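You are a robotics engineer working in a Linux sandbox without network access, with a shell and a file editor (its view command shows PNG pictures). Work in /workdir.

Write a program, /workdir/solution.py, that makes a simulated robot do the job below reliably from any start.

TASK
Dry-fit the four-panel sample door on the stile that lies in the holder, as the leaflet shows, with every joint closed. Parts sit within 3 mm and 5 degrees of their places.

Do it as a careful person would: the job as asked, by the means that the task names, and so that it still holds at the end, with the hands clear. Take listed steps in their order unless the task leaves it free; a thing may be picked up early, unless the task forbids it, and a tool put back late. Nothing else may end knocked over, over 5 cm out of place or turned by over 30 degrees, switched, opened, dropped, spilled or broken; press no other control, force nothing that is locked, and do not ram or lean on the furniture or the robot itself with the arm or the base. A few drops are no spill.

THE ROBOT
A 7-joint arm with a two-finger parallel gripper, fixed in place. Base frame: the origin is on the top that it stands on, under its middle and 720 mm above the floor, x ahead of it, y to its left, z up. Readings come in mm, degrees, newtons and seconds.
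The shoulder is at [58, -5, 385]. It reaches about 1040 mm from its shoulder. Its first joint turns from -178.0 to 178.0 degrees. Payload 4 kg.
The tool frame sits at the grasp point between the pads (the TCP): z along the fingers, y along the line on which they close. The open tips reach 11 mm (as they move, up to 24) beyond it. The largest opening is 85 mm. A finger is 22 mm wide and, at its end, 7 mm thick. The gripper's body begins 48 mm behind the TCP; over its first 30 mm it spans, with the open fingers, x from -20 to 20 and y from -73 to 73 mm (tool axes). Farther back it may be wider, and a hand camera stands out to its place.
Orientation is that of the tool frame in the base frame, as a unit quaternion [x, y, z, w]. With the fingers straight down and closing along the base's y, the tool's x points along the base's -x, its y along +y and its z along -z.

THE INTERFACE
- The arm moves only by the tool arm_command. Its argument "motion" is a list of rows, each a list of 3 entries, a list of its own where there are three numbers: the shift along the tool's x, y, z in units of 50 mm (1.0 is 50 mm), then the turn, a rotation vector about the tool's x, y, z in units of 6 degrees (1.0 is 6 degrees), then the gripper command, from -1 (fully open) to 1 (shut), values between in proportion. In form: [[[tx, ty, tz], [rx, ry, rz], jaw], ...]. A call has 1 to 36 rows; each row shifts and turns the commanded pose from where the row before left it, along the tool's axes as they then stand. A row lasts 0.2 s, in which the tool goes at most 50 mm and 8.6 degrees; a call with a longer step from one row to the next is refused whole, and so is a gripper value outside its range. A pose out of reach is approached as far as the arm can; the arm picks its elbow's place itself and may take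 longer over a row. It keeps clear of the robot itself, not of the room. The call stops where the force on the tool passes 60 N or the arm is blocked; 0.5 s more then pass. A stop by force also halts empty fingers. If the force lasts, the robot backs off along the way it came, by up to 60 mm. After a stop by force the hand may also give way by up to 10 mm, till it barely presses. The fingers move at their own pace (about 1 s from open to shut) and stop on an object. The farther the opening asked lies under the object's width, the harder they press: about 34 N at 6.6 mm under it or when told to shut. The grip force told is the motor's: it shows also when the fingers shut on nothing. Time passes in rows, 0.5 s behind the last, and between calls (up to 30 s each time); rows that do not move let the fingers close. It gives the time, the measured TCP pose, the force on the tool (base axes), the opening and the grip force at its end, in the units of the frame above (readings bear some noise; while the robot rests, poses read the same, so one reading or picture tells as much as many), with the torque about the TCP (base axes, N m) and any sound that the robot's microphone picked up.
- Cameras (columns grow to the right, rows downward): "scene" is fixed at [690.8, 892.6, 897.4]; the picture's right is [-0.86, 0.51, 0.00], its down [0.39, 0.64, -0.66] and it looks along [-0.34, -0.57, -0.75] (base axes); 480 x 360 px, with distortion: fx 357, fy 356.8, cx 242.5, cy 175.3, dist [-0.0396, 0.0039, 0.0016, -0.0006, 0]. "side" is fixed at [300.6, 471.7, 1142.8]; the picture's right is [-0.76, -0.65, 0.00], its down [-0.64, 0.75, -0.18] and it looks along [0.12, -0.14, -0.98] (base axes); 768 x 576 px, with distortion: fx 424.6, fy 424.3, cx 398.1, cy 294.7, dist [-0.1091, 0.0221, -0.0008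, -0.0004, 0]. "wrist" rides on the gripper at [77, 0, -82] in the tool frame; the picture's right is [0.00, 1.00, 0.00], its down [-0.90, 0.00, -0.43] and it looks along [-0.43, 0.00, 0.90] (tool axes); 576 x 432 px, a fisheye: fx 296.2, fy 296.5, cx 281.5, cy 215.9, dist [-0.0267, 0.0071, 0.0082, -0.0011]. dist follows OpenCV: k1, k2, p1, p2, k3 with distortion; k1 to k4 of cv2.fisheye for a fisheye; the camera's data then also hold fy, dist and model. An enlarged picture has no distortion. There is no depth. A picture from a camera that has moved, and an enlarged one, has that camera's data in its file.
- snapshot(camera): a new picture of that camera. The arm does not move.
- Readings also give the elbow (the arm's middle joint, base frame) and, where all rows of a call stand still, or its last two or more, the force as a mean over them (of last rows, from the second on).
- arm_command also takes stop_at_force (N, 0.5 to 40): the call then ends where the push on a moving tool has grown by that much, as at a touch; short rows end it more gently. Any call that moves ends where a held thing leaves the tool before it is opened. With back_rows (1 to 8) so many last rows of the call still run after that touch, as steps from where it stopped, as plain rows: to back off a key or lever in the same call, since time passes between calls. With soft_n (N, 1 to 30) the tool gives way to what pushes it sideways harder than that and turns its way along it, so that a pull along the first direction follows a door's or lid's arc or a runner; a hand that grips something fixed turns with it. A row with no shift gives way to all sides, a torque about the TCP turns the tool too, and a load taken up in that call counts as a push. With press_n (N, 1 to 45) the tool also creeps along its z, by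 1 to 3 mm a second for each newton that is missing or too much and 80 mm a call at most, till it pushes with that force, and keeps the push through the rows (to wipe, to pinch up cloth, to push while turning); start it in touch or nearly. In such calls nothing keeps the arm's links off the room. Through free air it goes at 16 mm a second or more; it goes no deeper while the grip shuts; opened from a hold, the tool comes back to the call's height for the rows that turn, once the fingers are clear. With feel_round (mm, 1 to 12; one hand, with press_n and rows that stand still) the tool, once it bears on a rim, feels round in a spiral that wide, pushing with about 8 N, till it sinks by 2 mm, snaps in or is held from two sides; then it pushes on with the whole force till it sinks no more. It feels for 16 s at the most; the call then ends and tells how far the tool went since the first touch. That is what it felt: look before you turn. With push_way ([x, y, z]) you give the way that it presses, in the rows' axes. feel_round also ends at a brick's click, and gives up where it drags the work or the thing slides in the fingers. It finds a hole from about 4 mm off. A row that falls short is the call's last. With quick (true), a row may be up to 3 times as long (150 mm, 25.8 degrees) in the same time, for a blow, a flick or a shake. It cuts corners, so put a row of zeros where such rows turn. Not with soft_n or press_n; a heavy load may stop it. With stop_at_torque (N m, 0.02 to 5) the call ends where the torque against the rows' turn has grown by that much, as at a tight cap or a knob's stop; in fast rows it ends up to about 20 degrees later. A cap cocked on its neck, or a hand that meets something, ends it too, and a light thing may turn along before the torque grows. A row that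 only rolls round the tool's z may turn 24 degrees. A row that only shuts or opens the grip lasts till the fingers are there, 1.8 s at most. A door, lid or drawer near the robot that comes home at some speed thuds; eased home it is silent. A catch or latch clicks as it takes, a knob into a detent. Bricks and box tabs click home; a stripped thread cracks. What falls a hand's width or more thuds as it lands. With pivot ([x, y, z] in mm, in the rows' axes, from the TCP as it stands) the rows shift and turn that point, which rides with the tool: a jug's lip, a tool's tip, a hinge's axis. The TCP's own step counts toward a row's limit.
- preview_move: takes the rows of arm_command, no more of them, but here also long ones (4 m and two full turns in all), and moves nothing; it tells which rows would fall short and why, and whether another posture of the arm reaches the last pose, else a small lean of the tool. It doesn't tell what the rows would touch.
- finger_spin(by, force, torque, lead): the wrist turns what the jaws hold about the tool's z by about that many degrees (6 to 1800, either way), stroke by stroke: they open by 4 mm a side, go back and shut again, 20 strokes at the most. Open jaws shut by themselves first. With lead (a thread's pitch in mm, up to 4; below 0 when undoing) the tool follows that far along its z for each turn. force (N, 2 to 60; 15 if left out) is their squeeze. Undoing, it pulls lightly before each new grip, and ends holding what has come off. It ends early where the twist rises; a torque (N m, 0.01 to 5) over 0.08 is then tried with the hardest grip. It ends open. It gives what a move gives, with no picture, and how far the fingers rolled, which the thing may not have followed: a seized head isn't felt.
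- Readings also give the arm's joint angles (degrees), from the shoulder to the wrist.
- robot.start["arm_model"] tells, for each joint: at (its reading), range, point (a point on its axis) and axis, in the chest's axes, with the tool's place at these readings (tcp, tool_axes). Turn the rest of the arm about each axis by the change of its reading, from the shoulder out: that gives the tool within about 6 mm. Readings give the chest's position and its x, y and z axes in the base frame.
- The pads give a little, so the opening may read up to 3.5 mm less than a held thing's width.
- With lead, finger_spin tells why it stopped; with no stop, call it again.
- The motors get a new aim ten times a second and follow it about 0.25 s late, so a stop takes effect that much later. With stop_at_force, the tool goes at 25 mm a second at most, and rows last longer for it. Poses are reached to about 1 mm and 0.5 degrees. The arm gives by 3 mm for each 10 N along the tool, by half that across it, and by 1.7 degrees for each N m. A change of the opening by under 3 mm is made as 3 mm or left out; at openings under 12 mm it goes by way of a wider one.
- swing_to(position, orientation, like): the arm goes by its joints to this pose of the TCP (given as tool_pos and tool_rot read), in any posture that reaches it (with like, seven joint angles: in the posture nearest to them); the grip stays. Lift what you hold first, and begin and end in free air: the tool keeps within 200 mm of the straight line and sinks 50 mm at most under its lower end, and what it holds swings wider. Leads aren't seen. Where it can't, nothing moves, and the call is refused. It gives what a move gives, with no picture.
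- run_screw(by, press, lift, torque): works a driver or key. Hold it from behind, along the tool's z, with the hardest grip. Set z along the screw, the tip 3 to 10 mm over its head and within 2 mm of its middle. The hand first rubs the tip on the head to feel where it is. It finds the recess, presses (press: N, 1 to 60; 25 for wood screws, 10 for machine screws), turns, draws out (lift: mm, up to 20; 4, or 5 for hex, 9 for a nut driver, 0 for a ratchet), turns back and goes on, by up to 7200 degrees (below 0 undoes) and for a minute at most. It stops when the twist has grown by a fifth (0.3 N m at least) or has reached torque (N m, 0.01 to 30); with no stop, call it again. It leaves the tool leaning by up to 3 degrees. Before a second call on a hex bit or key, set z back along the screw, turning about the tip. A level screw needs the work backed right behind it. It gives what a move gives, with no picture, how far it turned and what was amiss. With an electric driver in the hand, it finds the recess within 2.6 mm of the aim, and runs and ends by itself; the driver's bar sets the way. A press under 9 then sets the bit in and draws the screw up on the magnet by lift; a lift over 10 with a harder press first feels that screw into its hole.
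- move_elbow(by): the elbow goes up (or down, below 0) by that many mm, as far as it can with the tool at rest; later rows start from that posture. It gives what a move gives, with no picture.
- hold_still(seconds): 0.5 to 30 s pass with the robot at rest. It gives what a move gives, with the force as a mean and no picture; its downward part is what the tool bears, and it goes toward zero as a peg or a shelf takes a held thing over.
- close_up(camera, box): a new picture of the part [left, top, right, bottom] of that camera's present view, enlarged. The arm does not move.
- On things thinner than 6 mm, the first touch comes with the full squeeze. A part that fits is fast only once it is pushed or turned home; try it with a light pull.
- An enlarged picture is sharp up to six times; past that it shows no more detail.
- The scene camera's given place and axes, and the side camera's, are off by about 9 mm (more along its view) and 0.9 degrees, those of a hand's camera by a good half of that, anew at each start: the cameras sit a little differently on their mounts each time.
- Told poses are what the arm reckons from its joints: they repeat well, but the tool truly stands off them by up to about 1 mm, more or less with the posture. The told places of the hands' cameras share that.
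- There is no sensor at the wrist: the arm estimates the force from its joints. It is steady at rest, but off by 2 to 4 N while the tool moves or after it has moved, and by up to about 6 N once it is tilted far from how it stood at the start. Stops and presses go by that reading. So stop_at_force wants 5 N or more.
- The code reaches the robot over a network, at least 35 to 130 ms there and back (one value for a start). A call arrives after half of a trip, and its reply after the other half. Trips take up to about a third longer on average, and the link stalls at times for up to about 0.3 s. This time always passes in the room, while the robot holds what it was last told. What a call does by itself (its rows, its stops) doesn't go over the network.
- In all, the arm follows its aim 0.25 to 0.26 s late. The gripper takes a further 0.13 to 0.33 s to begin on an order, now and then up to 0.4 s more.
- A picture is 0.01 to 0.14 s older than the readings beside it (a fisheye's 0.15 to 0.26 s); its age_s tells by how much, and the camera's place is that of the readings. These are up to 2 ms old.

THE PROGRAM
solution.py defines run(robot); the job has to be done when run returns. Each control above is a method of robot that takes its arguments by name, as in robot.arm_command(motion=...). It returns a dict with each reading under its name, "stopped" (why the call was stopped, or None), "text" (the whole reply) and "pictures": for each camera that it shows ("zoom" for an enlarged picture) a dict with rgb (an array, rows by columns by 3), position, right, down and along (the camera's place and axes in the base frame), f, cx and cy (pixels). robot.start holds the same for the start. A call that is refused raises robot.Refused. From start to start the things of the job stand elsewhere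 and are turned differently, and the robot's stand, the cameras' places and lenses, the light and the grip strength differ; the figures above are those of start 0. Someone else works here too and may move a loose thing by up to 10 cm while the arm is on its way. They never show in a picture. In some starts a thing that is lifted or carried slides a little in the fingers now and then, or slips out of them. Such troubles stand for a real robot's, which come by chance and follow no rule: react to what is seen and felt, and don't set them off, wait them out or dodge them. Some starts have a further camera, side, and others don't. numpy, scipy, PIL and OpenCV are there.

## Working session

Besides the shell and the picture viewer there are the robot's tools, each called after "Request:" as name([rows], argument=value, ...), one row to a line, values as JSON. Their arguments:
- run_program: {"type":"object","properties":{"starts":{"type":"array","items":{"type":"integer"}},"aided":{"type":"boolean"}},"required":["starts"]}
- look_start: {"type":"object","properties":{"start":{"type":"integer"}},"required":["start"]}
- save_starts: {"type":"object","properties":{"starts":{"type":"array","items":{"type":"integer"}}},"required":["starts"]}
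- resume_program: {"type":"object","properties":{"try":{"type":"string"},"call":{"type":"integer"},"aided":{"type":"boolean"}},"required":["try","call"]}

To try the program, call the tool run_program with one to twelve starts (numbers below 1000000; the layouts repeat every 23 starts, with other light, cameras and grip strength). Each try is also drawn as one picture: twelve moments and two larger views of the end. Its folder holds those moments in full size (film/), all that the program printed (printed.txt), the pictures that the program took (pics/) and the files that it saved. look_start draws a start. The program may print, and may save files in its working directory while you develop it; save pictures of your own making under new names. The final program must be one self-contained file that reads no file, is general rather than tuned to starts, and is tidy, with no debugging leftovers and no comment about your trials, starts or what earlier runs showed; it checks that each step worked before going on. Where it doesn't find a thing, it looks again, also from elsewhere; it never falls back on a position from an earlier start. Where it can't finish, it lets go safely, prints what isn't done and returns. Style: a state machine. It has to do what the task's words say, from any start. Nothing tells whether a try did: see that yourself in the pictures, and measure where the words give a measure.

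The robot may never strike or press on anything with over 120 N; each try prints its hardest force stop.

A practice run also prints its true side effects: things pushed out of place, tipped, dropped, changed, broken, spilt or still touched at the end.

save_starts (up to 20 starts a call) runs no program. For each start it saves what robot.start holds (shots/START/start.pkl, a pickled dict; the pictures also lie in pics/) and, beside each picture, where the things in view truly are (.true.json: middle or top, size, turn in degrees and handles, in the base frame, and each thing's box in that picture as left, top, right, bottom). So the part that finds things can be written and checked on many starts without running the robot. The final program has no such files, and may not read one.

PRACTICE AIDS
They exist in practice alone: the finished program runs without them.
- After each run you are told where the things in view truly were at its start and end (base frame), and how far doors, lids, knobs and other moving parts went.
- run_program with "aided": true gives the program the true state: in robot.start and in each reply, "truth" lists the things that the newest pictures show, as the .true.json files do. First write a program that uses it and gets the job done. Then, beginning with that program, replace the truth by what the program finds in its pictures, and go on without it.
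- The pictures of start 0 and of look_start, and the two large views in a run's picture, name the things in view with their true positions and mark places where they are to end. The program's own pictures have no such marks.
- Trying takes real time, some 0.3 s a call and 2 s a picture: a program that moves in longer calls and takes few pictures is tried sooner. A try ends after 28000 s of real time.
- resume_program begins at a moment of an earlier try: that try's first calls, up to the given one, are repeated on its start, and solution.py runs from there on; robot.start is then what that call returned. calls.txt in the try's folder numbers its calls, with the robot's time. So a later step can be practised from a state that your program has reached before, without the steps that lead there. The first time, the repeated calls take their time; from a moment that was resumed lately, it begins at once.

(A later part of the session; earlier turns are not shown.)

```bash
cd /workdir; cat src/h_job.py
```

```text
# ----------------------------------------------------------------------------
# The job
# ----------------------------------------------------------------------------

State = enum.Enum("State", "FIND_DOOR CALIBRATE SURVEY HUNT CHOOSE APPROACH GRASP CARRY ALIGN ENTER LOWER "
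                           "RELEASE INSPECT PRESS PARK SET_DOWN RECOVER GIVE_UP CLEAR END")


class Job:
    """The state machine: each state is the method of that name and returns the next state."""

    HAND_HEIGHT = 245.0     # of the empty hand over the bench while it travels
    CLEAR_HEIGHT = 325.0    # and where it may swing freely
    CARRY_HEIGHT = 65.0     # least height of a carried part
    HOVER = 22.0            # of a part over its first opening
    OPEN_JOINT = 1.8        # a joint that gapes by more is pressed home
    NUDGES = ((0, 0), (0, 0), (0, 1), (0, -1), (0.9, 0), (-0.9, 0),     # offsets along and across the door to try,
              (0, 0), (0, 1.8), (0, -1.8), (2, 0), (-2, 0))             # in turn, where a part does not go in
    LOOKOUTS = ((0, -40), (-90, 110), (80, -130), (40, 40))
    MOST_TRIES = 30

    def __init__(self, robot):
        self.robot = robot
        self.arm = Arm(robot)
        self.bench = Bench()
        self.part = self.plan = self.steering = None
        self.felt_gap = np.inf
        self.tries = collections.Counter()

    def run(self):
        state = State.FIND_DOOR
        while state is not State.END:
            if self.count(state) > self.MOST_TRIES and state not in (State.GIVE_UP, State.CLEAR):
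                state = State.GIVE_UP
            note("==", state.name, self.part.name if self.part else "", self.arm.reply["t"], self.arm.reply["joint angles"])
            try:
                state = getattr(self, state.name.lower())()
            except (Trouble, self.robot.Refused) as trouble:
                print(f"{state.name}: {trouble}")
                state = {State.GIVE_UP: State.CLEAR, State.CLEAR: State.END}.get(state, State.RECOVER)
        left = ", ".join(part.name for part in self.bench.loose())
        print(f"Not done, still to fit: {left}." if left else "The door is fitted, with every joint closed.")

    def count(self, event):
        """How often this has now happened with the present part."""
        self.tries[event, self.part] += 1
        return self.tries[event, self.part]

    def carrying(self):
        return self.part is not None and self.part.held is not None

    # -- getting about and looking

    def hand_points(self):
        return hand_shape(round(self.arm.opening)).points

    def travel(self, goal, step=30.0):
        """Go up, over everything on the way and down to the goal; a carried part stays as low as it can."""
        arm, body = self.arm, self.hand_points()
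        arm.anchors = {}
        if self.carrying():
            relief, floor = Relief(self.bench.things(self.part)), self.CARRY_HEIGHT
            body = np.vstack([body, apply(self.part.held, self.part.shape.points)])
            way = [arm.aim] + arm.way_to(at_height(goal, arm.aim[2, 3]), 0.8 * step, 5.5)
        else:
            relief, floor = Relief(self.bench.things()), self.HAND_HEIGHT
            if arm.far_from(self.aloft(goal), 30):
                arm.move(self.aloft(arm.aim), step=step)
                arm.swing(self.aloft(goal))
            way = [arm.aim] + arm.way_to(goal, 0.9 * step, 7.5)
        heights = np.array([tool[2, 3] + relief.lift(apply(tool, body), floor) for tool in way])
        heights = np.maximum(heights, np.r_[heights[1:], 0])
        heights = np.maximum.accumulate(heights) if self.carrying() else np.maximum(heights, np.r_[0, heights[:-1]])
        arm.move(*map(at_height, way, heights), goal, step=step, turn=8)
        arm.raise_elbow()

    def aloft(self, tool):
        """The pose raised, if need be, to where the hand may swing freely."""
        return raised(tool, max(self.CLEAR_HEIGHT - apply(tool, self.hand_points())[:, 2].min(), 0))

    def rise(self):
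        """Take the empty hand up, well clear of everything, and the arm to its usual posture."""
        self.arm.move(self.aloft(self.arm.aim))
        if self.arm.far_from(self.arm.aim):
            self.arm.swing(self.arm.aim)

    def look_from(self, *tools):
        """Go to the first of these poses that is well within reach, and stay over the things there."""
        relief = Relief(self.bench.things())
        tools = [raised(tool, relief.lift(apply(tool, self.hand_points()))) for tool in tools]
        tool = max(tools, key=lambda tool: min(self.arm.room(tool), 10))
        if self.arm.room(tool) < 0:
            return False
        self.travel(tool, step=45)
        return True

    def overlook(self, points):
        """Pictures of the bench round some points, from high up."""
        arm, views = self.arm, []
        for point in points:
            yaws = [arm.bearing(point) + turn for turn in (0, -45, 45, -90, 90)]
            if self.look_from(*(arm.looking_at(apply(spin(z=yaw), (40, 0, 0)) + (*point[:2], 0), yaw, lean, 500, 25 - lean)
                                for yaw in yaws for lean in (12, 20, 28, 2, -8))):
                views.append(arm.snapshot())
        return views

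    def look_round(self, point, radius):
        """Enlarged pictures of a place from all the sides that the arm can get to."""
        arm, views = self.arm, []
        for turn, leans in ((-90, (-3, 8, 18)), (0, (-3, 8, 18)), (0, (35, 25)), (90, (-3, 8, 18))):
            yaw = arm.bearing(point) + turn
            if self.look_from(*(arm.looking_at(point, yaw, lean, 370, 8 + max(lean - 20, 0)) for lean in leans)):
                views.append(arm.close_up(point + radius * np.vstack([np.eye(3), -np.eye(3)])))
        return views

    def measure(self, views, shape, guess, spread, *without, pivot=(0, 0, 0)):
        """Fit a shape among the other things."""
        fit = Fit(views, shape, guess, spread, self.bench.near(apply(guess, pivot), *without), pivot)
        note("   fit", between(guess, fit.pose).round(2), "sup", fit.support.round(2), "seen", fit.seen.round(),
             "score", round(fit.score, 2), fit=fit)
        return fit

    def anchor(self, camera, views, shape, pose, spread, *without, pivot):
        """Shift a camera, till the hand next travels, so that it shows a thing where that is taken to be."""
        if self.carrying():
            without += (self.part,)
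            for view in views:
                view.blockers.append((self.part.shape, view.hand @ self.part.held, 0.6))
        fit = self.measure(views, shape, pose, spread, *without, pivot=pivot)
        if fit.score < 0.6 or fit.count < 30:
            return False
        self.arm.anchors[camera] = pose @ inverse(fit.pose)
        for view in views:
            view.pose = self.arm.anchors[camera] @ view.pose
        return True

    # -- finding things

    def find_door(self):
        """Look for the holder in the fixed picture, or else all round with the hand camera."""
        if self.count("door") == 1:
            views = [self.arm.snapshot("scene")]
        else:
            views = self.overlook([apply(spin(z=yaw), (420, 0, 0)) for yaw in (-60, -20, 20, 60)])
        for _, holder in Survey(views).candidates(HOLDER_OUTLINE, 3):
            views = self.overlook([apply(holder, (x, 0, 0)) for x in (-120, 120)])
            if self.bench.find_door(views, holder[:3, 3]):
                return State.CALIBRATE
        return State.FIND_DOOR if self.tries["door", None] < 3 else State.GIVE_UP

    def calibrate(self):
        """Find how the hand camera sits, and the door's exact place, from six views of its ends."""
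        arm, bench = self.arm, self.bench
        sightings = []
        for x, turn, lean, distance in ((180, -80, 10, 230), (180, 0, 25, 420), (180, 80, 10, 330),
                                        (-170, 80, 10, 330), (-170, 0, -15, 420), (-170, -80, 10, 330)):
            point = apply(bench.door, (x, 0, 20))
            yaw = arm.bearing(point) + turn
            if self.look_from(*(arm.looking_at(point, yaw, lean + extra, distance) for extra in (0, -12, 12, -24))):
                sightings.append((arm.close_up(apply(bench.door, slab(120, 30, 0, 20, x))), (x, 0, 20)))
        guesses = [Fit([view], STILE_IN_HOLDER, bench.door, (5, 5, 5, 0.8, 0.8, 0.8), pivot=pivot).pose
                   for view, pivot in sightings]
        for spread in ((2, 0.6), (1.2, 0.2)):
            fits = [self.measure([view], STILE, guess, np.repeat(spread, 3), STILE, pivot=pivot)
                    for (view, pivot), guess in zip(sightings, guesses)]
            mount, door, agreeing = calibrate([fit for fit in fits if min(fit.score, fit.support[0]) > 0.7], bench.door)
            note("mount", twist_of(mount).round(2), "door", twist_of(door).round(2), agreeing)
            guesses = [door] * len(sightings)
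            for view, _ in sightings:
                view.pose = view.told @ mount
        if agreeing < 4:
            return State.FIND_DOOR
        arm.mounts["wrist"], bench.door, bench.calibrated = mount, door, True
        return State.SURVEY

    def survey(self):
        """Find the loose parts; each time that one stays missing, look from elsewhere."""
        x, y = self.LOOKOUTS[(self.tries[State.SURVEY, self.part] - 1) % len(self.LOOKOUTS)]
        views = self.overlook([apply(self.bench.door, (x + along, y, 0)) for along in (-380, -170, 0, 170, 380)])
        note("survey", job=self, views=views)
        self.bench.find_loose_parts(views)
        note([(p.name, None if p.pose is None else twist_of(p.pose).round(1).tolist()) for p in self.bench.loose()])
        if "scene" not in self.arm.mounts:
            self.calibrate_scene()
        return State.HUNT if any(part.pose is None for part in self.bench.loose()) else State.CHOOSE

    def calibrate_scene(self):
        """Find how the fixed camera sits, from the things that the hand camera has found."""
        arm, door = self.arm, self.bench.door
        things, view = assembly(self.bench.things(ROBOT_PLATE, LEAFLET), 4.0), arm.snapshot("scene")
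        eye = view.told[:3, 3]
        fit = Fit([view], things, np.eye(4), (9, 9, 9, 0.9, 0.9, 0.9), pivot=eye)
        note("scene coarse", fit.score, fit.count)
        views = [arm.close_up(apply(fit.pose @ door, slab(220, 200, -30, 60, x, -30)), 0, "scene")
                 for x in (-330, -110, 110, 330)]
        for spread in (5, 3):
            fit = Fit(views, things, fit.pose, np.repeat((spread, spread / 15), 3), pivot=eye)
        note("scene", twist_of(inverse(view.told) @ inverse(fit.pose) @ view.told), fit.score, fit.count)
        if fit.score > 0.65:
            arm.mounts["scene"] = inverse(view.told) @ inverse(fit.pose) @ view.told

    def hunt(self):
        """Find the parts that have fallen, wherever and however they lie; the largest first."""
        bench = self.bench
        for part in sorted(bench.loose(), key=lambda part: -part.shape.high.prod()):
            searched = []
            while part.pose is None and len(searched) < 3:
                guesses = bench.guess_fallen(part, bench.survey, 1, searched=searched)
                if not guesses:
                    break
                searched.append(guesses[0][:3, 3])
                views = self.look_round(searched[-1], part.shape.high.max() + 45)
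                note("hunt", part.name, twist_of(guesses[0]).round(), job=self, views=views)
                bench.find_fallen(part, views, searched[-1])
        return State.CHOOSE

    def choose(self):
        """Take up a part of the leaflet's next step that the hand can get at; first what lies astray."""
        loose = self.bench.loose()
        if not loose:
            return State.CLEAR
        due = [part for part in loose if part.step == loose[0].step]
        if any(part.pose is None for part in due) and self.count("missing") < 3:
            return State.SURVEY
        pairs = [(part, piece) for part in due for piece in loose
                 if piece.shape is part.shape and piece.pose is not None]
        for part, piece in sorted(pairs, key=lambda pair: (not pair[1].astray, pair[1].step)):
            part.change_places(piece)
            plan = Planner(self.arm, self.bench, part).plan()
            if plan:
                self.part, self.plan, part.pose = part, plan, plan.source
                return State.APPROACH
            note("no plan", part.name, twist_of(part.pose).round())
            part.change_places(piece)
        for _, piece in pairs:
            piece.pose = None
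        return State.SURVEY if self.count("stuck") < 3 else State.GIVE_UP

    def not_there(self):
        """The part is not where it was thought to be."""
        self.part.pose = None
        self.part.astray |= self.count("not there") > 2
        return State.SURVEY

    # -- picking up

    def approach(self):
        """Look at the part from over its grip."""
        part, arm, plan = self.part, self.arm, self.plan
        note("plan", round(plan.cost, 1), twist_of(plan.grip.pose).round(), plan.grip.axis, plan.grip.width, "open", plan.opening, "aside", plan.aside, "short", plan.short,
             plan.place.kind, twist_of(plan.place.target).round(), "tilts", tilt_of(part.pose @ plan.grip.pose), tilt_of(plan.place.target @ plan.grip.pose))
        arm.set_jaw(plan.opening)
        tool = part.pose @ plan.grip.pose
        above = raised(tool, {"rail": 75, "stile": 335}.get(part.kind, 150))
        if part.kind != "rail" and tilt_of(tool) < 31:
            above = shift(*(0.7 * (part.pose[:3, 3] - apply(above, HAND_CAMERA))[:2])) @ above
        if not self.look_from(above, raised(tool, 150), raised(tool, 70)):
            raise Trouble("the part is out of reach")
        view = arm.close_up(apply(part.pose, part.shape.points), 14)
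        fit = self.measure([view], part.shape, part.pose, self.spread_of_rest((3, 3, 1.5, 0.7, 0.3, 1.5)), part)
        if fit.score < 0.6 or fit.support[:3][fit.seen[:3] > 6].min(initial=1) < 0.4:
            return self.not_there()
        part.pose = fit.pose
        if part.kind == "rail" and len(part.twins) == 2 and not part.astray and groove_evidence(fit) < 0:
            part.pose = fit.pose @ spin(z=180)
            return State.CHOOSE
        return State.GRASP

    def spread_of_rest(self, upright):
        """How far off the part's pose may be; given for a part that stands upright."""
        if self.part.astray:
            return np.repeat(0.6 * np.reshape(upright, (2, 3)).max(1), 3)
        return upright

    def grasp(self):
        """Look once more from near by, take the part and lift it."""
        part, arm, plan = self.part, self.arm, self.plan
        offset = plan.grip.pose @ shift(y=plan.aside)
        near = withdrawn(part.pose @ offset, 60)
        arm.move(at_height(near, max(arm.aim[2, 3], near[2, 3])), near)
        view = arm.close_up(apply(part.pose, part.shape.points))
        fit = self.measure([view], part.shape, part.pose, self.spread_of_rest((1, 1, 0.7, 0.3, 0.2, 0.5)), part)
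        if fit.score < 0.6:
            return self.not_there()
        part.pose = fit.pose
        tool = part.pose @ offset
        arm.follow([withdrawn(tool, 50), tool], step=10, stop_at_force=Steering.TOUCH)
        if norm(between(tool, arm.pose)[:3]) > 5:
            raise Trouble("the hand met something on its way down")
        arm.follow([raised(arm.aim, 1.5)] * bool(arm.stopped), rest=0)
        arm.grip(0)
        note("opening", arm.opening, "force", arm.force, "off", between(tool, arm.pose).round(2))
        if not plan.grip.holds(arm.opening):
            raise Trouble("the grip missed")
        part.held = shift(y=plan.aside) @ inverse(arm.pose) @ part.pose
        if not self.look_in_hand(1.0 if part.astray else 0.3):
            part.held = None
            raise Trouble("the part is not in the fingers as it should be")
        arm.move(raised(arm.aim, 35), step=5, stop_at_force=20)
        return State.CARRY

    def look_in_hand(self, slide=1.0):
        """Find how the part sits in the fingers, where it may have slid or swung; False if it doesn't show."""
        part, arm, grip = self.part, self.arm, self.plan.grip
        view = arm.close_up(apply(arm.pose @ part.held, part.shape.points), 18)
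        tool = view.hand
        closing, plumb = np.eye(3)[grip.axis], np.abs((tool @ part.held)[2, :3])
        spread = np.r_[np.maximum(2 - 0.8 * closing, 4 * plumb), 2.5 * closing + (1 - closing) * (0.7 - 0.3 * plumb)]
        spread = np.minimum(spread, np.maximum(slide * spread, (1.2, 1.2, 1.2, 0.6, 0.6, 0.6)))
        pivot = apply(inverse(part.held), (0, 0, 5))
        fits = []
        for swing, sag in ((0, 0), (0, 10), (7, 4), (-7, 4), (15, 4), (-15, 4), (0, 20), (25, 4), (-25, 4)):
            guess = raised(tool @ shift(z=5) @ spin(y=swing) @ shift(z=-5) @ part.held, -sag)
            fits.append(self.measure([view], part.shape, guess, spread, part, pivot=pivot))
            if fits[-1].score > 0.72:
                break
        fit = max(fits, key=lambda fit: fit.score)
        if fit.score < 0.58:
            return False
        if "scene" in arm.anchors:
            both = self.measure([view] + self.scene_views(fit.pose), part.shape, fit.pose, (1.5, 1, 1.5, 0.7, 1, 0.4), part)
            fit = both if both.score > min(0.72, fit.score - 0.05) else fit
        part.pose, part.held = fit.pose, inverse(tool) @ fit.pose
        note("   in hand", twist_of(grip.pose @ part.held).round(2))
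        return True

    def scene_views(self, pose, below=0.0):
        """Enlarged pictures from the fixed camera of the part in some pose, and of what is round and below it."""
        corners = apply(pose, self.part.shape.corners() * 1.1)
        halves = [corners[:4], corners[4:]] if self.part.kind == "stile" else [corners]
        return [self.arm.close_up(np.vstack([half, half - (0, 0, below)]), 6, "scene") for half in halves]

    # -- carrying and fitting

    def gates(self):
        """The heights over its place at which the part has to find an opening."""
        return {"seat": self.part.gates, "slot": [SLOT_TOP - SLOT_FLOOR], "spot": []}[self.plan.place.kind]

    def clear_height(self):
        return self.part.clear if self.plan.place.kind == "seat" else sum(self.gates())

    def hover(self):
        """The tool pose that holds the part a little above all that is at its place."""
        return raised(self.plan.place.target, self.clear_height() + self.HOVER) @ inverse(self.part.held)

    def carry(self):
        self.travel(self.hover())
        return State.ALIGN

    def rail_views(self):
        """Pictures of the tops of the rails: the one ahead of the hand, or for the top stile all three."""
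        part, arm, hover = self.part, self.arm, self.hover()
        camera, views = hover @ arm.camera, []
        rails = sorted(self.bench.rails(), key=lambda rail: norm(rail.pose[:2, 3] - camera[:2, 3]))
        if part.kind != "stile":
            rails = [max((rail for rail in rails if abs(rail.seat[0, 3] - part.seat[0, 3]) < 120),
                         key=lambda rail: (rail.pose[:3, 3] - hover[:3, 3]) @ hover[:3, 0])]
        for rail in rails:
            if part.kind == "stile":
                top = apply(rail.pose, (0, 0, 80))
                rays = [camera[:3, :3] @ (side * 0.4, -0.12, 1) for side in (-1, 1)]
                tools = [shift(*(top - camera[:3, 3] - ray * (top[2] - camera[2, 3]) / ray[2])) @ hover
                         for ray in rays]
                arm.move(max(tools, key=lambda tool: min(arm.room(tool), 10)), rest=2)
            views.append(arm.close_up(apply(rail.pose, slab(RAIL_WIDTH[rail.size], THICK, 50, 94))))
        if part.kind == "stile":
            arm.move(hover)
        return views

    def sight_place(self):
        """Set both cameras right on what the part is to go into; False if neither shows it."""
        part, arm, bench, place = self.part, self.arm, self.bench, self.plan.place
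        mouth = place.site[:3, 3] + (0, 0, self.gates()[0])
        if place.kind == "slot":
            shape, pose, same = STAND, bench.fixtures[STAND], [STAND]
            views = [arm.close_up(apply(place.site, slab(150, 130, -12, 8)))]
        elif part.kind == "rail":
            shape, pose, same = STILE, bench.door, [STILE]
            views = [arm.close_up(mouth + apply(spin(z=yaw_of(pose)), slab(RAIL_WIDTH[part.size] + 50, THICK, -10, 10)))]
        else:
            shape, pose, same, views = RAIL_TOPS, bench.door, bench.rails(), self.rail_views()
        yaw = 0.7 if place.kind == "slot" else 0.3 if part.kind == "stile" else 0.05
        spread, pivot = (1.5, 1.5, 0.6, 0.1, 0.05, yaw), apply(inverse(pose), mouth)
        self.anchor("wrist", views, shape, pose, spread, *same, pivot=pivot)
        if "scene" in arm.mounts:
            views = self.scene_views(raised(place.target, self.gates()[0] + 25), 55)
            self.anchor("scene", views, shape, pose, spread, *same, pivot=pivot)
        return bool(arm.anchors)

    def align(self):
        """See the part and its place with the hand turned as it now is, and square the part up over it."""
        part, place = self.part, self.plan.place
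        self.arm.anchors = {}
        if not self.look_in_hand():
            return State.SET_DOWN
        if place.kind != "spot":
            if self.sight_place():
                self.look_in_hand()
            elif self.count("unseen") > 3:
                return State.SET_DOWN
        nudge = self.NUDGES[self.tries["blocked", part] % len(self.NUDGES)]
        self.steering = Steering(self.arm, part, self.plan.grip, place, nudge)
        self.steering.square_up(self.clear_height() + 12)
        return State.ENTER

    def enter(self):
        """Ease the part through its openings; where it is held up, lift it and start anew."""
        steering = self.steering
        for gate in self.gates():
            entered = steering.ease_in(gate)
            if entered and self.part.kind != "rail":
                self.look_in_hand(0.5)
                entered = steering.higher_end() < gate - (1.0 if "scene" in self.arm.anchors else 0.0)
                note("   higher end", round(steering.higher_end() - gate, 2), steering.misfit())
            if not entered:
                note("BLOCKED at", steering.misfit().round(2), gate, self.arm.force)
                self.arm.follow([raised(self.arm.aim, self.clear_height() + self.HOVER - steering.height())], step=4)
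                return State.ALIGN if self.count("blocked") % len(self.NUDGES) else State.PARK
        return State.LOWER

    def lower(self):
        self.steering.aside *= self.part.tenoned
        self.steering.lower(self.plan.short, 12 if self.plan.place.kind == "seat" else 7)
        return State.RELEASE

    def let_go(self):
        arm = self.arm
        arm.follow([at_height(arm.aim, arm.pose[2, 3])], rest=0)
        arm.grip(min(self.plan.grip.width + 16, Arm.FULL_OPENING))
        self.part.pose, self.part.held = arm.pose @ self.part.held, None
        self.part.astray = True
        arm.move(withdrawn(arm.aim, 60), step=10)

    def release(self):
        self.let_go()
        return State.INSPECT if self.plan.place.kind == "seat" else State.CHOOSE

    # -- checking

    def find_in_door(self):
        """The pose of the part at or over its seat, if it shows there."""
        part, arm, bench = self.part, self.arm, self.bench
        seat = part.pose = bench.door @ part.seat
        shape, same = (STILE, [STILE]) if part.kind == "rail" else (FRAME, [STILE, *bench.rails()])
        region = np.vstack([apply(seat, part.shape.corners() * 1.2), apply(bench.door, [(part.seat[0, 3], 0, 10)])])
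        views = []
        for sides, leans in (((90, -90, 0, 180), (20, 10, 30)), ((-90, 90), (-30, -20, -8)), ((-55, -125), (-30, -8))):
            if not self.look_from(*(arm.looking_at(seat[:3, 3], yaw_of(seat) + side, lean, 300, 5)
                                    for side in sides for lean in leans)):
                continue
            shots = {"wrist": [arm.close_up(region)]}
            if "scene" in arm.mounts:
                shots["scene"] = self.scene_views(seat, 25)
            for camera, new in shots.items():
                if self.anchor(camera, new, shape, bench.door, (1, 1, 0.7, 0.1, 0.05, 0.05), *same, pivot=part.seat[:3, 3]):
                    views += new
            best = None
            for rise in np.arange(0, part.clear + 6, 12) if len(views) > 1 else ():
                fit = self.measure(views, part.shape, raised(seat, rise), (1, 0.7, 4, 0.4, 1, 0.3), part)
                best = fit if best is None or fit.score > best.score else best
                if best.score > 0.85:
                    break
            if best and best.score > 0.75 and best.covariance[2, 2] < 0.1:
                return best.pose
        return None

    def inspect(self):
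        """See that the part is home; else press it there, take it anew or go looking for it."""
        part = self.part
        part.pose, seat = self.find_in_door(), self.bench.door @ part.seat
        if part.pose is None:
            return State.SURVEY
        ends = apply(inverse(seat) @ part.pose, [(side * part.shape.high[0], 0, 0) for side in (-1, 1)])
        gap, felt, self.felt_gap = ends[:, 2].max(), self.felt_gap, np.inf
        note("gap", ends[:, 2].round(1), "" if felt > 99 else round(felt, 1))
        if (gap < self.OPEN_JOINT and part.kind != "stile") or (felt < self.OPEN_JOINT and gap < 3 * self.OPEN_JOINT):
            part.fitted, part.pose = True, self.bench.door @ part.seat
            return State.CHOOSE
        if gap < part.gates[-1] - 2 and self.count("open joint") % 4:
            return State.PRESS
        return State.CHOOSE

    def press(self):
        """Push the part home with the shut fingers: the stile over both ends, the others toward their higher end."""
        part, half = self.part, self.part.shape.high[0]
        spots = {"stile": (RAIL_PLACE["wide"], RAIL_PLACE["narrow"]), "rail": (0,)}
        self.felt_gap = max(map(self.push_at, spots.get(part.kind, [np.clip(part.pose[2, 0] * half, -0.6, 0.6) * half])))
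        return State.INSPECT

    def push_at(self, x):
        """Push on a point of the part's top; gives how high over its seat the fingers then feel it."""
        part, arm = self.part, self.arm
        top = part.shape.high[2]
        point = apply(part.pose, (x, 0, top))
        home = (self.bench.door @ part.seat)[2, 3] + top
        planner = Planner(arm, self.bench, part)
        tools = [shift(*point[:2], home) @ hand_down(yaw_of(self.bench.door) + side, lean) @ shift(z=-finger_reach(0))
                 for lean in (0, 12, 24, -12) for side in (0, 180, 90, -90)]
        tools = [tool for tool in tools if planner.within_reach(tool) and clearance(hand_shape(0), tool, planner.things) > 3]
        if not tools:
            return np.inf
        tool = max(tools, key=lambda tool: min(arm.room(tool), 10))
        arm.set_jaw(0)
        self.travel(raised(tool, point[2] - home + 15))
        arm.follow([raised(tool, -12)], step=5, stop_at_force=20)
        gap = arm.pose[2, 3] - tool[2, 3]
        note("felt", x, gap, tilt_of(tool), arm.force, arm.stopped)
        arm.move(raised(arm.aim, 40), step=10)
        return gap

    # -- when something goes wrong

    def park(self):
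        """Put a part that will not go in down somewhere, so as to take it anew."""
        part, grip = self.part, self.plan.grip
        plan = Planner(self.arm, self.bench, part).parking(Grip(0, inverse(part.held), grip.axis, grip.width))
        if plan:
            self.plan = dataclasses.replace(self.plan, place=plan.place, short=0.0)
        return State.CARRY

    def set_down(self):
        """Lower the part, turned as it is, onto the barest spot within reach, and let go."""
        part, arm = self.part, self.arm
        corners = apply(arm.aim @ part.held, part.shape.corners())
        reach = (corners.max(0) - corners.min(0)) / 2
        for _, site in sorted(self.bench.free_spots((*[norm(reach[:2]) / 2] * 2, 0)), key=lambda spot: spot[0]):
            tool = shift(*(site[:3, 3] - corners.mean(0) + (0, 0, reach[2]))) @ arm.aim
            if arm.room(tool, raised(tool, 250)) > 2 and clearance(hand_shape(85), tool, self.bench.things(part)) > 5:
                self.travel(raised(tool, 45))
                break
        arm.follow([at_height(arm.aim, 0)], step=5, stop_at_force=8)
        self.let_go()
        part.pose = None
        return State.SURVEY

    def recover(self):
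        """Back off; carry on if the part is still in the fingers, else see where things now are."""
        part, arm = self.part, self.arm
        arm.wait(1.5)
        if self.carrying() and self.plan.grip.holds(arm.opening):
            arm.follow([raised(arm.aim, 25)], step=5, stop_at_force=25)
            return State.CARRY if self.count("hitch") % 4 else State.SET_DOWN
        over_seat = self.carrying() and norm((self.bench.door @ part.seat - arm.pose @ part.held)[:2, 3]) < 25
        if self.carrying():
            part.pose, part.held, part.astray = None, None, True
        if self.plan is not None:
            arm.grip(self.plan.opening)
        arm.follow([withdrawn(arm.aim, 40)], step=10)
        self.rise()
        if not self.bench.calibrated:
            return State.FIND_DOOR
        return State.INSPECT if over_seat else State.SURVEY

    def give_up(self):
        if self.carrying():
            self.set_down()
        return State.CLEAR

    def clear(self):
        """Take the hand well clear of the door."""
        self.rise()
        return State.END


def run(robot):
    Job(robot).run()
```

```bash
cd /workdir; cat src/b_vision.py src/c_survey.py
```

```text
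# ----------------------------------------------------------------------------
# Vision: fitting the edges of known shapes to pictures
# ----------------------------------------------------------------------------

class View:
    """A picture with its lens, its pose and the solids that may block its sight."""

    def __init__(self, picture):
        self.rgb = np.asarray(picture["rgb"], np.float32)
        axes = np.column_stack([picture["right"], picture["down"], picture["along"]])
        self.pose = self.told = pose_of(picture["position"], np.degrees(Rotation.from_matrix(axes).as_rotvec()))
        self.focal = np.array([picture["f"], picture.get("fy", picture["f"])], float)
        self.centre = np.array([picture["cx"], picture["cy"]], float)
        self.model, self.dist = picture.get("model"), picture.get("dist")
        self.size = np.array(self.rgb.shape[1::-1])
        self.hand = None
        self.blockers = []
        self.blurred = {}
        self.unblocked = None

    def project(self, points):
        """Pixels of points in the base frame; far outside for those out of sight."""
        p = apply(inverse(self.pose), points)
        flat = p[..., :2] / np.maximum(p[..., 2:], 1e-3)
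        r = np.maximum(norm(flat), 1e-9)[..., None]
        if self.model == "fisheye":
            angle = np.arctan(r)
            flat = flat / r * angle * np.polyval([*self.dist[::-1], 1], angle ** 2)
        elif self.model == "radial":
            k1, k2, p1, p2, k3 = self.dist
            x, y, rr = flat[..., :1], flat[..., 1:], np.minimum(r * r, 4)
            flat = flat * np.polyval([k3, k2, k1, 1], rr) + np.concatenate(
                [2 * p1 * x * y + p2 * (rr + 2 * x * x), p1 * (rr + 2 * y * y) + 2 * p2 * x * y], -1)
        return np.where(r < 2.2, flat * self.focal + self.centre, -1e4)

    def shows(self, pixels, margin=3):
        return ((pixels > margin) & (pixels < self.size - 1 - margin)).all(-1)

    def sees(self, points, blockers):
        seen = self.shows(self.project(points))
        for shape, pose, margin in blockers + self.blockers:
            local = inverse(pose)
            seen[seen] = ~shape.hides(apply(local, self.pose[:3, 3]), apply(local, points[seen]),
                                      margin)
        return seen

    def frame(self, points, margin):
        """The box for an enlarged picture that holds those of the points that are in sight."""
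        pixels = self.project(points[self.sees(points, [])])
        if not len(pixels):
            return [0, 0, *self.size.tolist()]
        low, high = pixels.min(0) - margin, pixels.max(0) + margin
        half = np.clip((high - low) / 2, self.size[0] / 12, self.size / 2)
        middle = np.clip((low + high) / 2, half, self.size - half)
        return np.r_[middle - half, middle + half].round().tolist()

    def clear(self):
        """The pixels that none of the blockers covers."""
        if self.unblocked is None:
            covered = np.zeros(self.rgb.shape[:2], np.uint8)
            for shape, pose, _ in self.blockers:
                for solid in shape.solids:
                    rim = (solid[:, None] + solid) / 2
                    pixels = self.project(apply(pose, rim.reshape(-1, 3)))
                    pixels = pixels[pixels[:, 0] > -1e3].astype(np.int32)
                    if len(pixels):
                        cv2.fillConvexPoly(covered, cv2.convexHull(pixels), 1)
            self.unblocked = cv2.dilate(covered, np.ones((13, 13))) == 0
        return self.unblocked

    def sample(self, pixels, blur):
        if blur not in self.blurred:
            self.blurred[blur] = cv2.GaussianBlur(self.rgb, (0, 0), blur)
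        grid = pixels.reshape(len(pixels), -1, 2).astype(np.float32)
        colours = cv2.remap(self.blurred[blur], grid, None, cv2.INTER_LINEAR,
                            borderMode=cv2.BORDER_REPLICATE)
        return colours.reshape(*pixels.shape[:-1], 3)


class Probe:
    """What one picture shows across each visible edge point of a shape."""

    def __init__(self, view, shape, pose, others, reach, step=1):
        points = apply(pose, shape.points)
        blockers = [(shape, pose, -0.05)] + [(s, p, 0.3) for s, p in others]
        eye = apply(inverse(pose), view.pose[:3, 3])
        fronts = (np.einsum("nij,nj->ni", shape.faces, eye - shape.points) > 0).sum(1)
        index = np.flatnonzero(fronts > 0)
        index = index[view.sees(points[index], blockers)]
        pixels = view.project(points[index])
        along = view.project(points[index] + shape.tangents[index] @ pose[:3, :3].T) - pixels
        depth = norm(points[index] - view.pose[:3, 3])
        facing = norm(along) * depth / view.focal[0]
        keep = (facing > 0.12) & ~self.crowded(pixels, along, depth, shape.lines[index])
        self.index, self.pixels = index[keep], pixels[keep]
        crease = np.sqrt(np.clip(1 - shape.faces[self.index].prod(1).sum(1), 0, 1))
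        self.weight = np.minimum(facing[keep] * 1.5, 1) * np.where(fronts[self.index] == 1, 1.0, crease / 2)
        along = along[keep] / norm(along[keep])[:, None]
        self.normal = along[:, ::-1] * (1, -1)
        self.step, self.reach = step, reach
        local = shape.points[self.index]
        self.slopes = np.column_stack(
            [((view.project(apply(pose @ from_twist(0.02 * unit), local)) - self.pixels)
              * self.normal).sum(1) for unit in np.eye(6)]) / (0.02 * step)
        self.offsets = np.zeros((len(local), 2 * reach + 1))
        self.peaks = self.offsets.copy()
        if len(local):
            self.find_peaks(view, along)

    @staticmethod
    def crowded(pixels, along, depth, lines):
        """Points that lie too close beside a nearer, parallel edge to be told from it."""
        hidden = np.zeros(len(pixels), bool)
        if len(pixels) > 1:
            unit = along / np.maximum(norm(along), 1e-6)[:, None]
            radius = max(4.0, 1.5 * np.percentile(norm(along), 90))
            i, j = cKDTree(pixels).query_pairs(radius, output_type="ndarray").T
            across = np.abs(((pixels[j] - pixels[i]) * unit[i, ::-1] * (1, -1)).sum(1))
            close = (lines[i] != lines[j]) & (across < 3) & (np.abs((unit[i] * unit[j]).sum(1)) > 0.95)
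            close &= np.abs(depth[i] - depth[j]) > 3
            hidden[np.where(depth[i] > depth[j], i, j)[close]] = True
        return hidden

    def find_peaks(self, view, along):
        across = np.arange(-self.reach - 2, self.reach + 3) * self.step
        grid = (self.pixels[:, None, None] + across[:, None, None] * self.normal[:, None, None]
                + np.array([-2, -1, 0, 1, 2])[:, None] * 1.2 * along[:, None, None])
        colours = view.sample(grid, 0.7 * self.step).mean(2)
        rise = norm(colours[:, 2:] - colours[:, :-2]) / 2
        left, mid, right = rise[:, :-2], rise[:, 1:-1], rise[:, 2:]
        strength = np.maximum(mid - 1.5, 0)
        strength *= (mid >= left) & (mid > right) & view.shows(grid[:, 2:-2, 2], 1)
        self.peaks = strength / (strength + 7)
        bend = np.minimum(left - 2 * mid + right, -1e-6)
        self.offsets = (np.arange(-self.reach, self.reach + 1)
                        + np.clip(0.5 * (left - right) / bend, -0.5, 0.5))

    def match(self, twist, width):
        """The offset and the worth of the best edge near where the twist puts each point."""
        worth = self.peaks * np.exp(-0.5 * ((self.offsets - (self.slopes @ twist)[:, None]) / width) ** 2)
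        best = worth.argmax(1)[:, None]
        return (np.take_along_axis(self.offsets, best, 1)[:, 0],
                np.take_along_axis(worth, best, 1)[:, 0])


class Fit:
    """The pose of a shape that best explains its edges in some pictures.

    spread holds the expected error of the guess, as a twist about the pivot.
    score is the share of the visible edges that were found, and support the
    same for the edges that fix each axis.
    """

    REACH = 30

    def __init__(self, views, shape, guess, spread, others=(), pivot=(0, 0, 0)):
        self.views, self.shape, self.others = views, shape, list(others)
        self.guess = self.pose = guess
        self.basis = np.diag(np.asarray(spread, float))
        self.basis[:3, 3:] = np.radians(np.cross(pivot, self.basis[3:, 3:])).T
        self.support, self.seen = np.zeros(6), np.zeros(6)
        self.covariance = self.basis @ self.basis.T
        self.count, self.score = 0, 0.0
        slopes = np.vstack([probe.slopes for probe in self.probes(1)]) @ self.basis
        if len(slopes) < 8:
            return
        travel = 2.5 * np.percentile(norm(slopes), 90)
        while travel > 3:
            step = int(np.ceil(travel / self.REACH))
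            self.search(travel / step, step)
            travel = 5 * step * (step > 1)
        for widths in ((2.5, 2, 1.5, 1.2), (1.5, 1.2, 1.0), (1.0, 1.0)):
            self.refine(widths)

    def probes(self, reach, step=1):
        return [Probe(v, self.shape, self.pose, self.others, reach, step) for v in self.views]

    def search(self, travel, step):
        """Scatter poses that move the edges by up to travel steps, then finer ones round the best."""
        probes = self.probes(self.REACH + 8, step)
        slopes = np.vstack([probe.slopes for probe in probes]) @ self.basis
        if len(slopes) < 8:
            return
        table = np.vstack([probe.peaks * probe.weight[:, None] for probe in probes])
        axes = np.linalg.eigh(slopes.T @ slopes)[1]
        unit = 1 / np.maximum(np.percentile(np.abs(slopes @ axes), 98, 0), 1e-6)
        telling = np.minimum(norm(slopes @ axes * unit), 1.5)
        table *= (telling / telling.mean())[:, None]
        thin = slice(None, None, len(slopes) // 500 + 1)
        slopes, table = slopes[thin].astype(np.float32), np.pad(table[thin], ((0, 0), (1, 1)))
        columns = np.arange(table.shape[1])
        off = np.linalg.solve(self.basis, between(self.guess, self.pose))
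        random = np.random.default_rng(0)
        cloud, size = np.zeros((1, 6)), travel / 2
        for width, keep in ((travel / 6 + 1, 150), (travel / 12 + 1, 60), (1.5, 30), (1.1, 10), (0.9, 1)):
            soft = (table[:, None] * np.exp(-0.5 * ((columns[:, None] - columns) / width) ** 2)).max(2)
            jumps = random.standard_t(3, (2400, 6)) * np.minimum(size * unit, 1.0)
            cloud = np.vstack([cloud, np.resize(cloud, jumps.shape) + jumps @ axes.T])
            column = np.clip(cloud.astype(np.float32) @ slopes.T + len(columns) / 2, 0, len(columns) - 1)
            score = soft[np.arange(len(soft)), column.astype(np.int16)].sum(1)
            score -= 0.4 * ((cloud + off) ** 2).sum(1)
            cloud, size = cloud[np.argsort(-score)[:keep]], 0.5 * width
        self.pose = self.pose @ from_twist(self.basis @ cloud[0])

    def refine(self, widths):
        probes = self.probes(7)
        slopes = np.vstack([p.slopes for p in probes])
        if not len(slopes):
            return
        share = np.concatenate([p.weight for p in probes])
        prior = inverse(self.basis @ self.basis.T)
        off, twist = between(self.guess, self.pose), np.zeros(6)
        for width in widths:
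            offset, worth = map(np.concatenate, zip(*(p.match(twist, width) for p in probes)))
            weighted = slopes.T * worth * share / 1.5
            self.covariance = inverse(weighted @ slopes + prior)
            twist = self.covariance @ (weighted @ offset - prior @ off)
        self.pose = self.pose @ from_twist(twist)
        found = worth > 0.2
        pull = (slopes / np.maximum(np.abs(slopes).max(0), 1e-9)) ** 2 * share[:, None]
        self.seen = pull.sum(0)
        self.support = found @ pull / np.maximum(self.seen, 1e-9)
        self.count, self.score = len(found), float(found @ share / share.sum())


def calibrate(fits, stile):
    """How the hand camera sits on its mount, where the stile is, and how many of its fits agree with both."""
    arm_error = np.diag([0.35, 0.35, 0.35, 0.05, 0.05, 0.05]) ** 2
    seen = [(fit.views[0].told, inverse(fit.views[0].pose) @ fit.pose,
             np.linalg.cholesky(inverse(fit.covariance + arm_error)).T) for fit in fits]
    spread = np.array([4, 4, 6, 0.6, 0.6, 0.6, 30, 30, 0.4, 0.08, 0.05, 5])

    def errors(x):
        mount, pose = from_twist(x[:6]), stile @ from_twist(x[6:])
        return np.concatenate([w @ between(pose, told @ mount @ relative)
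                               for told, relative, w in seen] + [x / spread])

    x = np.zeros(12)
    for loss in ("soft_l1", "cauchy"):
        x = least_squares(errors, x, loss=loss, f_scale=2.0).x
    misses = np.abs(errors(x)[:-len(x)]).reshape(-1, 6).max(1)
    return from_twist(x[:6]), stile @ from_twist(x[6:]), int((misses < 6).sum())


# ----------------------------------------------------------------------------
# Survey: finding things on the bench without a guess
# ----------------------------------------------------------------------------

class Survey:
    """Pictures laid flat onto level planes, in which the top outlines of things are sought."""

    CELL = 3.0
    BINS = 12

    def __init__(self, views, middle=(250, 0), half=900):
        self.views = views
        self.origin = np.asarray(middle[:2], float) - half
        steps = np.arange(0, 2 * half, self.CELL)
        self.grid = np.stack(np.meshgrid(steps, steps), -1) + self.origin
        self.planes = {}
        self.bench, self.bare = self.find_bench()
        self.open = self.bench & ~self.bare

    def flatten(self, view, z):
        """The picture as it falls on the plane at height z, and where that is valid."""
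        points = np.dstack([self.grid, np.full(self.grid.shape[:2], z)])
        pixels = view.project(points)
        cells = np.clip(pixels, 0, view.size - 1).astype(int)
        valid = view.shows(pixels) & view.clear()[cells[..., 1], cells[..., 0]]
        return view.sample(pixels, 0.7), valid

    def find_bench(self):
        """The cells within the bench top, and those where its green shows."""
        bare = np.zeros(self.grid.shape[:2], bool)
        for view in self.views:
            flat, valid = self.flatten(view, 0.0)
            bare |= valid & is_green(flat)
        bare = cv2.morphologyEx(bare.astype(np.uint8), cv2.MORPH_OPEN, np.ones((3, 3)))
        _, labels, stats, _ = cv2.connectedComponentsWithStats(bare)
        large = np.isin(labels, 1 + np.flatnonzero(stats[1:, cv2.CC_STAT_AREA] > 400))
        bench = np.zeros_like(bare)
        if large.any():
            cv2.fillConvexPoly(bench, cv2.convexHull(cv2.findNonZero(large.astype(np.uint8))), 1)
        return cv2.dilate(bench, np.ones((21, 21))) > 0, bare > 0

    def edges(self, z):
        """For each direction of a normal, how plainly the pictures show an edge at this height."""
        if z not in self.planes:
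            angles = np.pi * np.arange(self.BINS) / self.BINS
            total = np.zeros((self.BINS, *self.grid.shape[:2]), np.float32)
            count = np.zeros(self.grid.shape[:2], np.float32)
            for view in self.views:
                flat, valid = self.flatten(view, z)
                gx, gy = (cv2.Sobel(flat, cv2.CV_32F, *axis) / 8 for axis in ((1, 0), (0, 1)))
                xx, xy, yy = (gx * gx).sum(2), (gx * gy).sum(2), (gy * gy).sum(2)
                strength = np.sqrt(xx + yy)
                strength = valid * strength / (strength + 12) / (xx + yy + 1e-3)
                for k, angle in enumerate(angles):
                    agree = (xx - yy) * float(np.cos(2 * angle)) + 2 * xy * float(np.sin(2 * angle))
                    total[k] += np.maximum(agree * strength, 0)
                count += valid
            total /= np.maximum(count, 1)
            self.planes[z] = np.stack([cv2.GaussianBlur(t, (0, 0), 0.8) for t in total])
        return self.planes[z]

    def cells(self, points):
        return np.rint((np.asarray(points)[..., :2] - self.origin) / self.CELL).astype(np.int32)

    def cover(self, things, view=None, margin=0):
        """The cells that lie under things, or behind them as a picture has it."""
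        covered = np.zeros(self.bare.shape, np.uint8)
        for corners in (apply(pose, solid) for shape, pose in things for solid in shape.solids):
            if view is not None:
                eye = view.pose[:3, 3]
                corners = eye + (corners - eye) * eye[2] / np.maximum(eye[2] - corners[:, 2:], 20)
            cv2.fillConvexPoly(covered, cv2.convexHull(self.cells(corners)), 1)
        return cv2.dilate(covered, np.ones((2 * margin + 1,) * 2)) > 0

    def claim(self, shape, pose):
        """Leave the room that a known thing takes out of further searches."""
        self.open &= ~self.cover([(shape, pose)])

    def stands_free(self, shape, pose):
        """Whether the bench shows round most of a place, and not within it."""
        rim = np.array([(x, y, 0) for x in np.linspace(-1, 1, 9) for y in (-1, 1)] + [(-1, 0, 0), (1, 0, 0)])
        shares = []
        for points in (rim * (shape.high + 9), rim * (shape.high - 7)):
            columns, rows = np.clip(self.cells(apply(pose, points)), 0, len(self.bare) - 1).T
            shares.append(self.bare[rows, columns].mean())
        return shares[0] > 0.4 and shares[1] < 0.3

    def candidates(self, outline, count=4):
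        """The likeliest places, as (score, pose on the bench), of an outline of (z, length, width, x, y)."""
        height, width = self.bare.shape
        spots = np.flatnonzero(self.open)
        if not len(spots):
            return []
        sides = []
        for z, length, across, x, y in outline:
            for axis, (run, gap) in enumerate(((length, across), (across, length))):
                marks = np.linspace(-0.45, 0.45, int(np.clip(run / 14, 3, 14))) * run
                points = np.array(list(itertools.product(marks, (-gap / 2, gap / 2))))
                sides.append((z, axis, (points[:, ::-1] if axis else points) + (x, y)))
        yaws = np.arange(0, 180, 1.5 if outline[0][1] > 300 else 3.0)
        best, best_yaw = np.zeros(len(spots)), np.zeros(len(spots))
        for yaw in yaws:
            sums, weights = np.zeros((2, len(spots)), np.float32), np.zeros(2)
            for z, axis, points in sides:
                normal = round((yaw + 90 * (1 - axis)) * self.BINS / 180) % self.BINS
                plane = self.edges(z)[normal].ravel()
                steps = np.rint(points @ spin(z=yaw)[:2, :2].T / self.CELL).astype(int) @ (1, width)
                for step in steps:
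                    sums[axis] += plane.take(spots + step, mode="clip")
                weights[axis] += len(steps)
            score = np.sqrt(sums[0] * sums[1] / weights.prod())
            best_yaw[score > best] = yaw
            best = np.maximum(best, score)
        places, found = self.grid.reshape(-1, 2)[spots], []
        for _ in range(count):
            k = best.argmax()
            found.append((float(best[k]), shift(*places[k]) @ spin(z=best_yaw[k])))
            best[norm(places - places[k]) < 15] = 0
        return found


class Contours:
    """The edges in a picture, as the distance from each pixel to the nearest one that runs in each direction."""

    BINS = 12

    def __init__(self, view):
        self.view = view
        smooth = cv2.GaussianBlur(view.rgb, (0, 0), 1.2)
        edges = cv2.Canny(smooth.astype(np.uint8), 14, 30, L2gradient=True) > 0
        gx, gy = (cv2.Sobel(smooth, cv2.CV_32F, *axis) for axis in ((1, 0), (0, 1)))
        doubled = np.degrees(np.arctan2(-2 * (gx * gy).sum(2), (gy * gy - gx * gx).sum(2)))
        self.distances = np.stack([
            cv2.distanceTransform((~edges | (np.abs(wrap(doubled - angle)) > 32)).astype(np.uint8), cv2.DIST_L2, 3)
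            for angle in np.arange(self.BINS) * 360 / self.BINS])

    def agreement(self, shape, places, turns, slack):
        """For many poses of a shape, the share of its outline that has such an edge within about the slack."""
        view, some = self.view, slice(None, None, len(shape.points) // 90)
        local, axes = shape.points[some], turns.as_matrix().transpose(0, 2, 1)
        eyes = turns.inv().apply(view.pose[:3, 3] - places)
        fronts = (np.einsum("pfj,npj->npf", shape.faces[some], eyes[:, None] - local, optimize=True) > 0).sum(2)
        pixels = view.project(local @ axes + places[:, None])
        along = view.project((local + shape.tangents[some]) @ axes + places[:, None]) - pixels
        bins = np.rint(np.arctan2(along[..., 1], along[..., 0]) * self.BINS / np.pi).astype(int) % self.BINS
        columns, rows = np.moveaxis(np.clip(pixels, 0, view.size - 1).astype(int), -1, 0)
        misses = self.distances[bins, rows, columns] * norm(eyes)[:, None] / view.focal[0]
        found = np.where(view.shows(pixels), np.exp(-misses / slack), 0.3)
        weights = np.choose(fronts, (0, 1, 0.3))
        return (found * weights).sum(1) / weights.sum(1)


class Hull:
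    """The room over the bench, with the votes of the pictures on where a thing is.

    Each picture votes along its lines of sight: for, where it shows the colour of
    the thing, and against, where it shows the bench.
    """

    LAYER = 4.0
    LAYERS = 68

    def __init__(self, survey, maps, things=()):
        self.survey = survey
        self.size = np.array([survey.CELL, survey.CELL, self.LAYER])
        self.origin = np.r_[survey.origin, -self.LAYER / 2]
        self.votes = np.zeros((self.LAYERS, *survey.bare.shape), np.float32)
        for view, votes in zip(survey.views, maps):
            x, y, z = (view.pose[:3, 3] - self.origin) / self.size
            for k, layer in enumerate(self.votes):
                scale = z / max(z - k, 5)
                warp = np.array([[scale, 0, x * (1 - scale)], [0, scale, y * (1 - scale)]])
                layer += cv2.warpAffine(votes, warp, layer.shape, flags=cv2.INTER_LINEAR | cv2.WARP_INVERSE_MAP)
        self.votes[0] = -len(maps)
        for shape, pose in things:
            corners = self.cells(apply(pose, shape.corners()))
            cells = np.mgrid[tuple(map(slice, corners.min(0), corners.max(0) + 1))].reshape(3, -1).T
            inside = shape.distance(apply(inverse(pose), cells * self.size + self.origin)) < -1
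            self.votes[tuple(cells[inside].T[::-1])] = -len(maps)

    def cells(self, points):
        cells = np.rint((points - self.origin) / self.size).astype(int)
        return np.clip(cells, 0, np.array(self.votes.shape[::-1]) - 1)

    def likely_places(self, count, random):
        """Points over the bench, drawn where the votes are high."""
        votes = (self.votes * self.survey.bench).ravel()
        cells = np.flatnonzero(votes > 0.3 * max(votes.max(), 1))
        if not len(cells):
            return np.zeros((0, 3))
        drawn = random.choice(cells, count, p=votes[cells] ** 3 / (votes[cells] ** 3).sum())
        return np.column_stack(np.unravel_index(drawn, self.votes.shape)[::-1]) * self.size + self.origin

    def search(self, shape, count, contours=()):
        """The poses of a shape that gather the most votes, and whose outlines lie on the contours."""
        random, body, turns = np.random.default_rng(0), shape.body(100), Rotation.random(20000, 0)
        places = self.likely_places(len(turns), random)
        if not len(places):
            return []
        places -= turns.apply(random.choice(body, len(turns))) / 2
        swing = 1 / np.maximum(np.sqrt((shape.high ** 2).sum() - shape.high ** 2), 25)
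        for size, keep in ((14, 400), (10, 200), (7, 100), (5, 60), (3.5, 40), (2.5, 30), (2, 20), (0, count)):
            points = np.einsum("nij,pj->npi", turns.as_matrix(), body) + places[:, None]
            scores = self.votes[tuple(self.cells(points).T[::-1])].mean(0) - places[:, 2] / 400
            for picture in contours:
                scores += len(self.survey.views) / len(contours) * picture.agreement(shape, places, turns, 2 + size / 2)
            best = self.distinct(np.argsort(-scores)[:2500], places, turns, shape.high, keep)
            if size:
                jumps = random.normal(size=(6000, 6)) * size * random.uniform(0.2, 1, (6000, 1))
                jumps[:len(best)] = 0
                best = np.resize(best, len(jumps))
                places = places[best] + jumps[:, :3]
                turns = turns[best] * Rotation.from_rotvec(jumps[:, 3:] * swing)
        note("hull", scores[best].round(2))
        return [pose_of(places[k], np.degrees(turns[k].as_rotvec())) for k in best]

    @staticmethod
    def distinct(order, places, turns, half, count):
        """The first few in the order that differ in where they are or how they lie."""
        axes = turns[order].as_matrix()
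        spread = np.einsum("nij,j,nkj->nik", axes, half, axes).reshape(-1, 9)
        marks, kept = np.hstack([places[order], spread]), []
        while len(order) and len(kept) < count:
            kept.append(order[0])
            far = norm(marks - marks[0]) > 9
            order, marks = order[far], marks[far]
        return np.array(kept)


def wood_maps(survey, parts, racks, others):
    """Votes for the pale wood of the door where none of the known parts accounts for it."""
    flats, zones = [], []
    for view in survey.views:
        flat, valid = survey.flatten(view, 0.0)
        red, green, blue = np.moveaxis(flat, -1, 0)
        bins = np.dstack([flat.mean(2) / 16, (red - green + 30) / 5, (red - blue + 30) / 8])
        zone = np.select([~valid, survey.cover(parts, view), survey.cover(parts, view, 2),
                          survey.cover(others, view, 3), survey.cover(racks, view, 2)], [0, 1, 0, 0, 2], 3)
        flats.append((np.clip(bins, 0, 19).astype(int) @ (400, 20, 1), valid & is_green(flat)))
        zones.append(zone)
    colours, green = map(np.array, zip(*flats))
    zones = np.array(zones)
    shares = np.array([np.bincount(colours[(zones == zone) & ~green], minlength=8000) for zone in range(4)])
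    shares = gaussian_filter((shares / (shares.sum(1, keepdims=True) + 1)).reshape(4, 20, 20, 20), (0, 1, 0.7, 0.7))
    shares = shares.reshape(4, -1)
    pale = np.clip(3 * shares[1] / (shares[1] + shares + 1e-4) - 1.2, 0, 1)
    return np.where(green, -2, pale[zones, colours] * (zones >= 2)).astype(np.float32)


def find_leaflet(survey):
    """The pose of the leaflet in which its face covers the most white, and the least else, in the pictures."""
    random, maps = np.random.default_rng(0), []
    for view in survey.views:
        white = (view.rgb.min(2) > 0.82 * np.percentile(view.rgb.min(2), 99.5)).astype(np.uint8)
        white = cv2.morphologyEx(white, cv2.MORPH_OPEN, np.ones((3, 3)))
        white = cv2.morphologyEx(white, cv2.MORPH_CLOSE, np.ones((13, 13))) & ~is_green(view.rgb)
        maps.append(np.pad(view.clear() * (2.0 * white - 1), 1))
    across, up = random.uniform(-1, 1, (2, 150))
    face = np.column_stack([across, up, (1 + up) / 2]) * LEAFLET.high
    cloud = np.column_stack([random.choice(survey.grid[survey.bench], 3000), random.uniform(0, 360, 3000)])
    for size, keep in ((30, 60), (15, 20), (7, 5), (3, 1), (0, 1)):
        turns = Rotation.from_euler("z", cloud[:, 2:], degrees=True)
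        points = np.einsum("nij,pj->npi", turns.as_matrix(), face) + (cloud * (1, 1, 0))[:, None]
        normals, scores = turns.apply((0, -LEAFLET.high[2], 2 * LEAFLET.high[1])), 0
        for view, votes in zip(survey.views, maps):
            rays = view.pose[:3, 3] - points
            area = np.maximum((rays * normals[:, None]).sum(2), 0) / norm(rays) ** 3
            pixels = np.clip(view.project(points) + 1, 0, view.size + 1).astype(int)
            scores = scores + (area * votes[pixels[..., 1], pixels[..., 0]]).sum(1)
        best = cloud[np.argsort(-scores)[:keep]]
        cloud = np.resize(best, (600, 3)) + size * random.normal(size=(600, 3)) * (1, 1, 0.3)
    return Fit(survey.views, LEAFLET, shift(*best[0, :2]) @ spin(z=best[0, 2]), (12, 12, 0.5, 0.1, 0.1, 4)).pose


def is_green(rgb):
    red, green, blue = np.moveaxis(rgb, -1, 0)
    return (green > 1.12 * red + 2) & (green > 0.98 * blue)


HOLDER_OUTLINE = ([(STILE_TOP, STILE_LENGTH, THICK, 0, 0), (12, 470, 100, 0, 0)]
                  + [(36, 22, 67, s * 224, 0) for s in (-1, 1)]
                  + [(36, 89, 67, s * 145.5, 0) for s in (-1, 1)])
STILE_OUTLINE = [(STILE_HEIGHT, STILE_LENGTH, THICK, 0, 0)]
MUNTIN_OUTLINE = {bay: [(MUNTIN_HEIGHT, width - 2, THICK, 0, 0)] for bay, width in BAY_WIDTH.items()}
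BLOCK_OUTLINE = [(34, 100, 270, 0, 0)]
STAND_OUTLINE = [(SLOT_FLOOR, 130, 220, 0, 0)] + [(SLOT_TOP, 130, 23, 0, y) for y in STAND_SLOTS]
```

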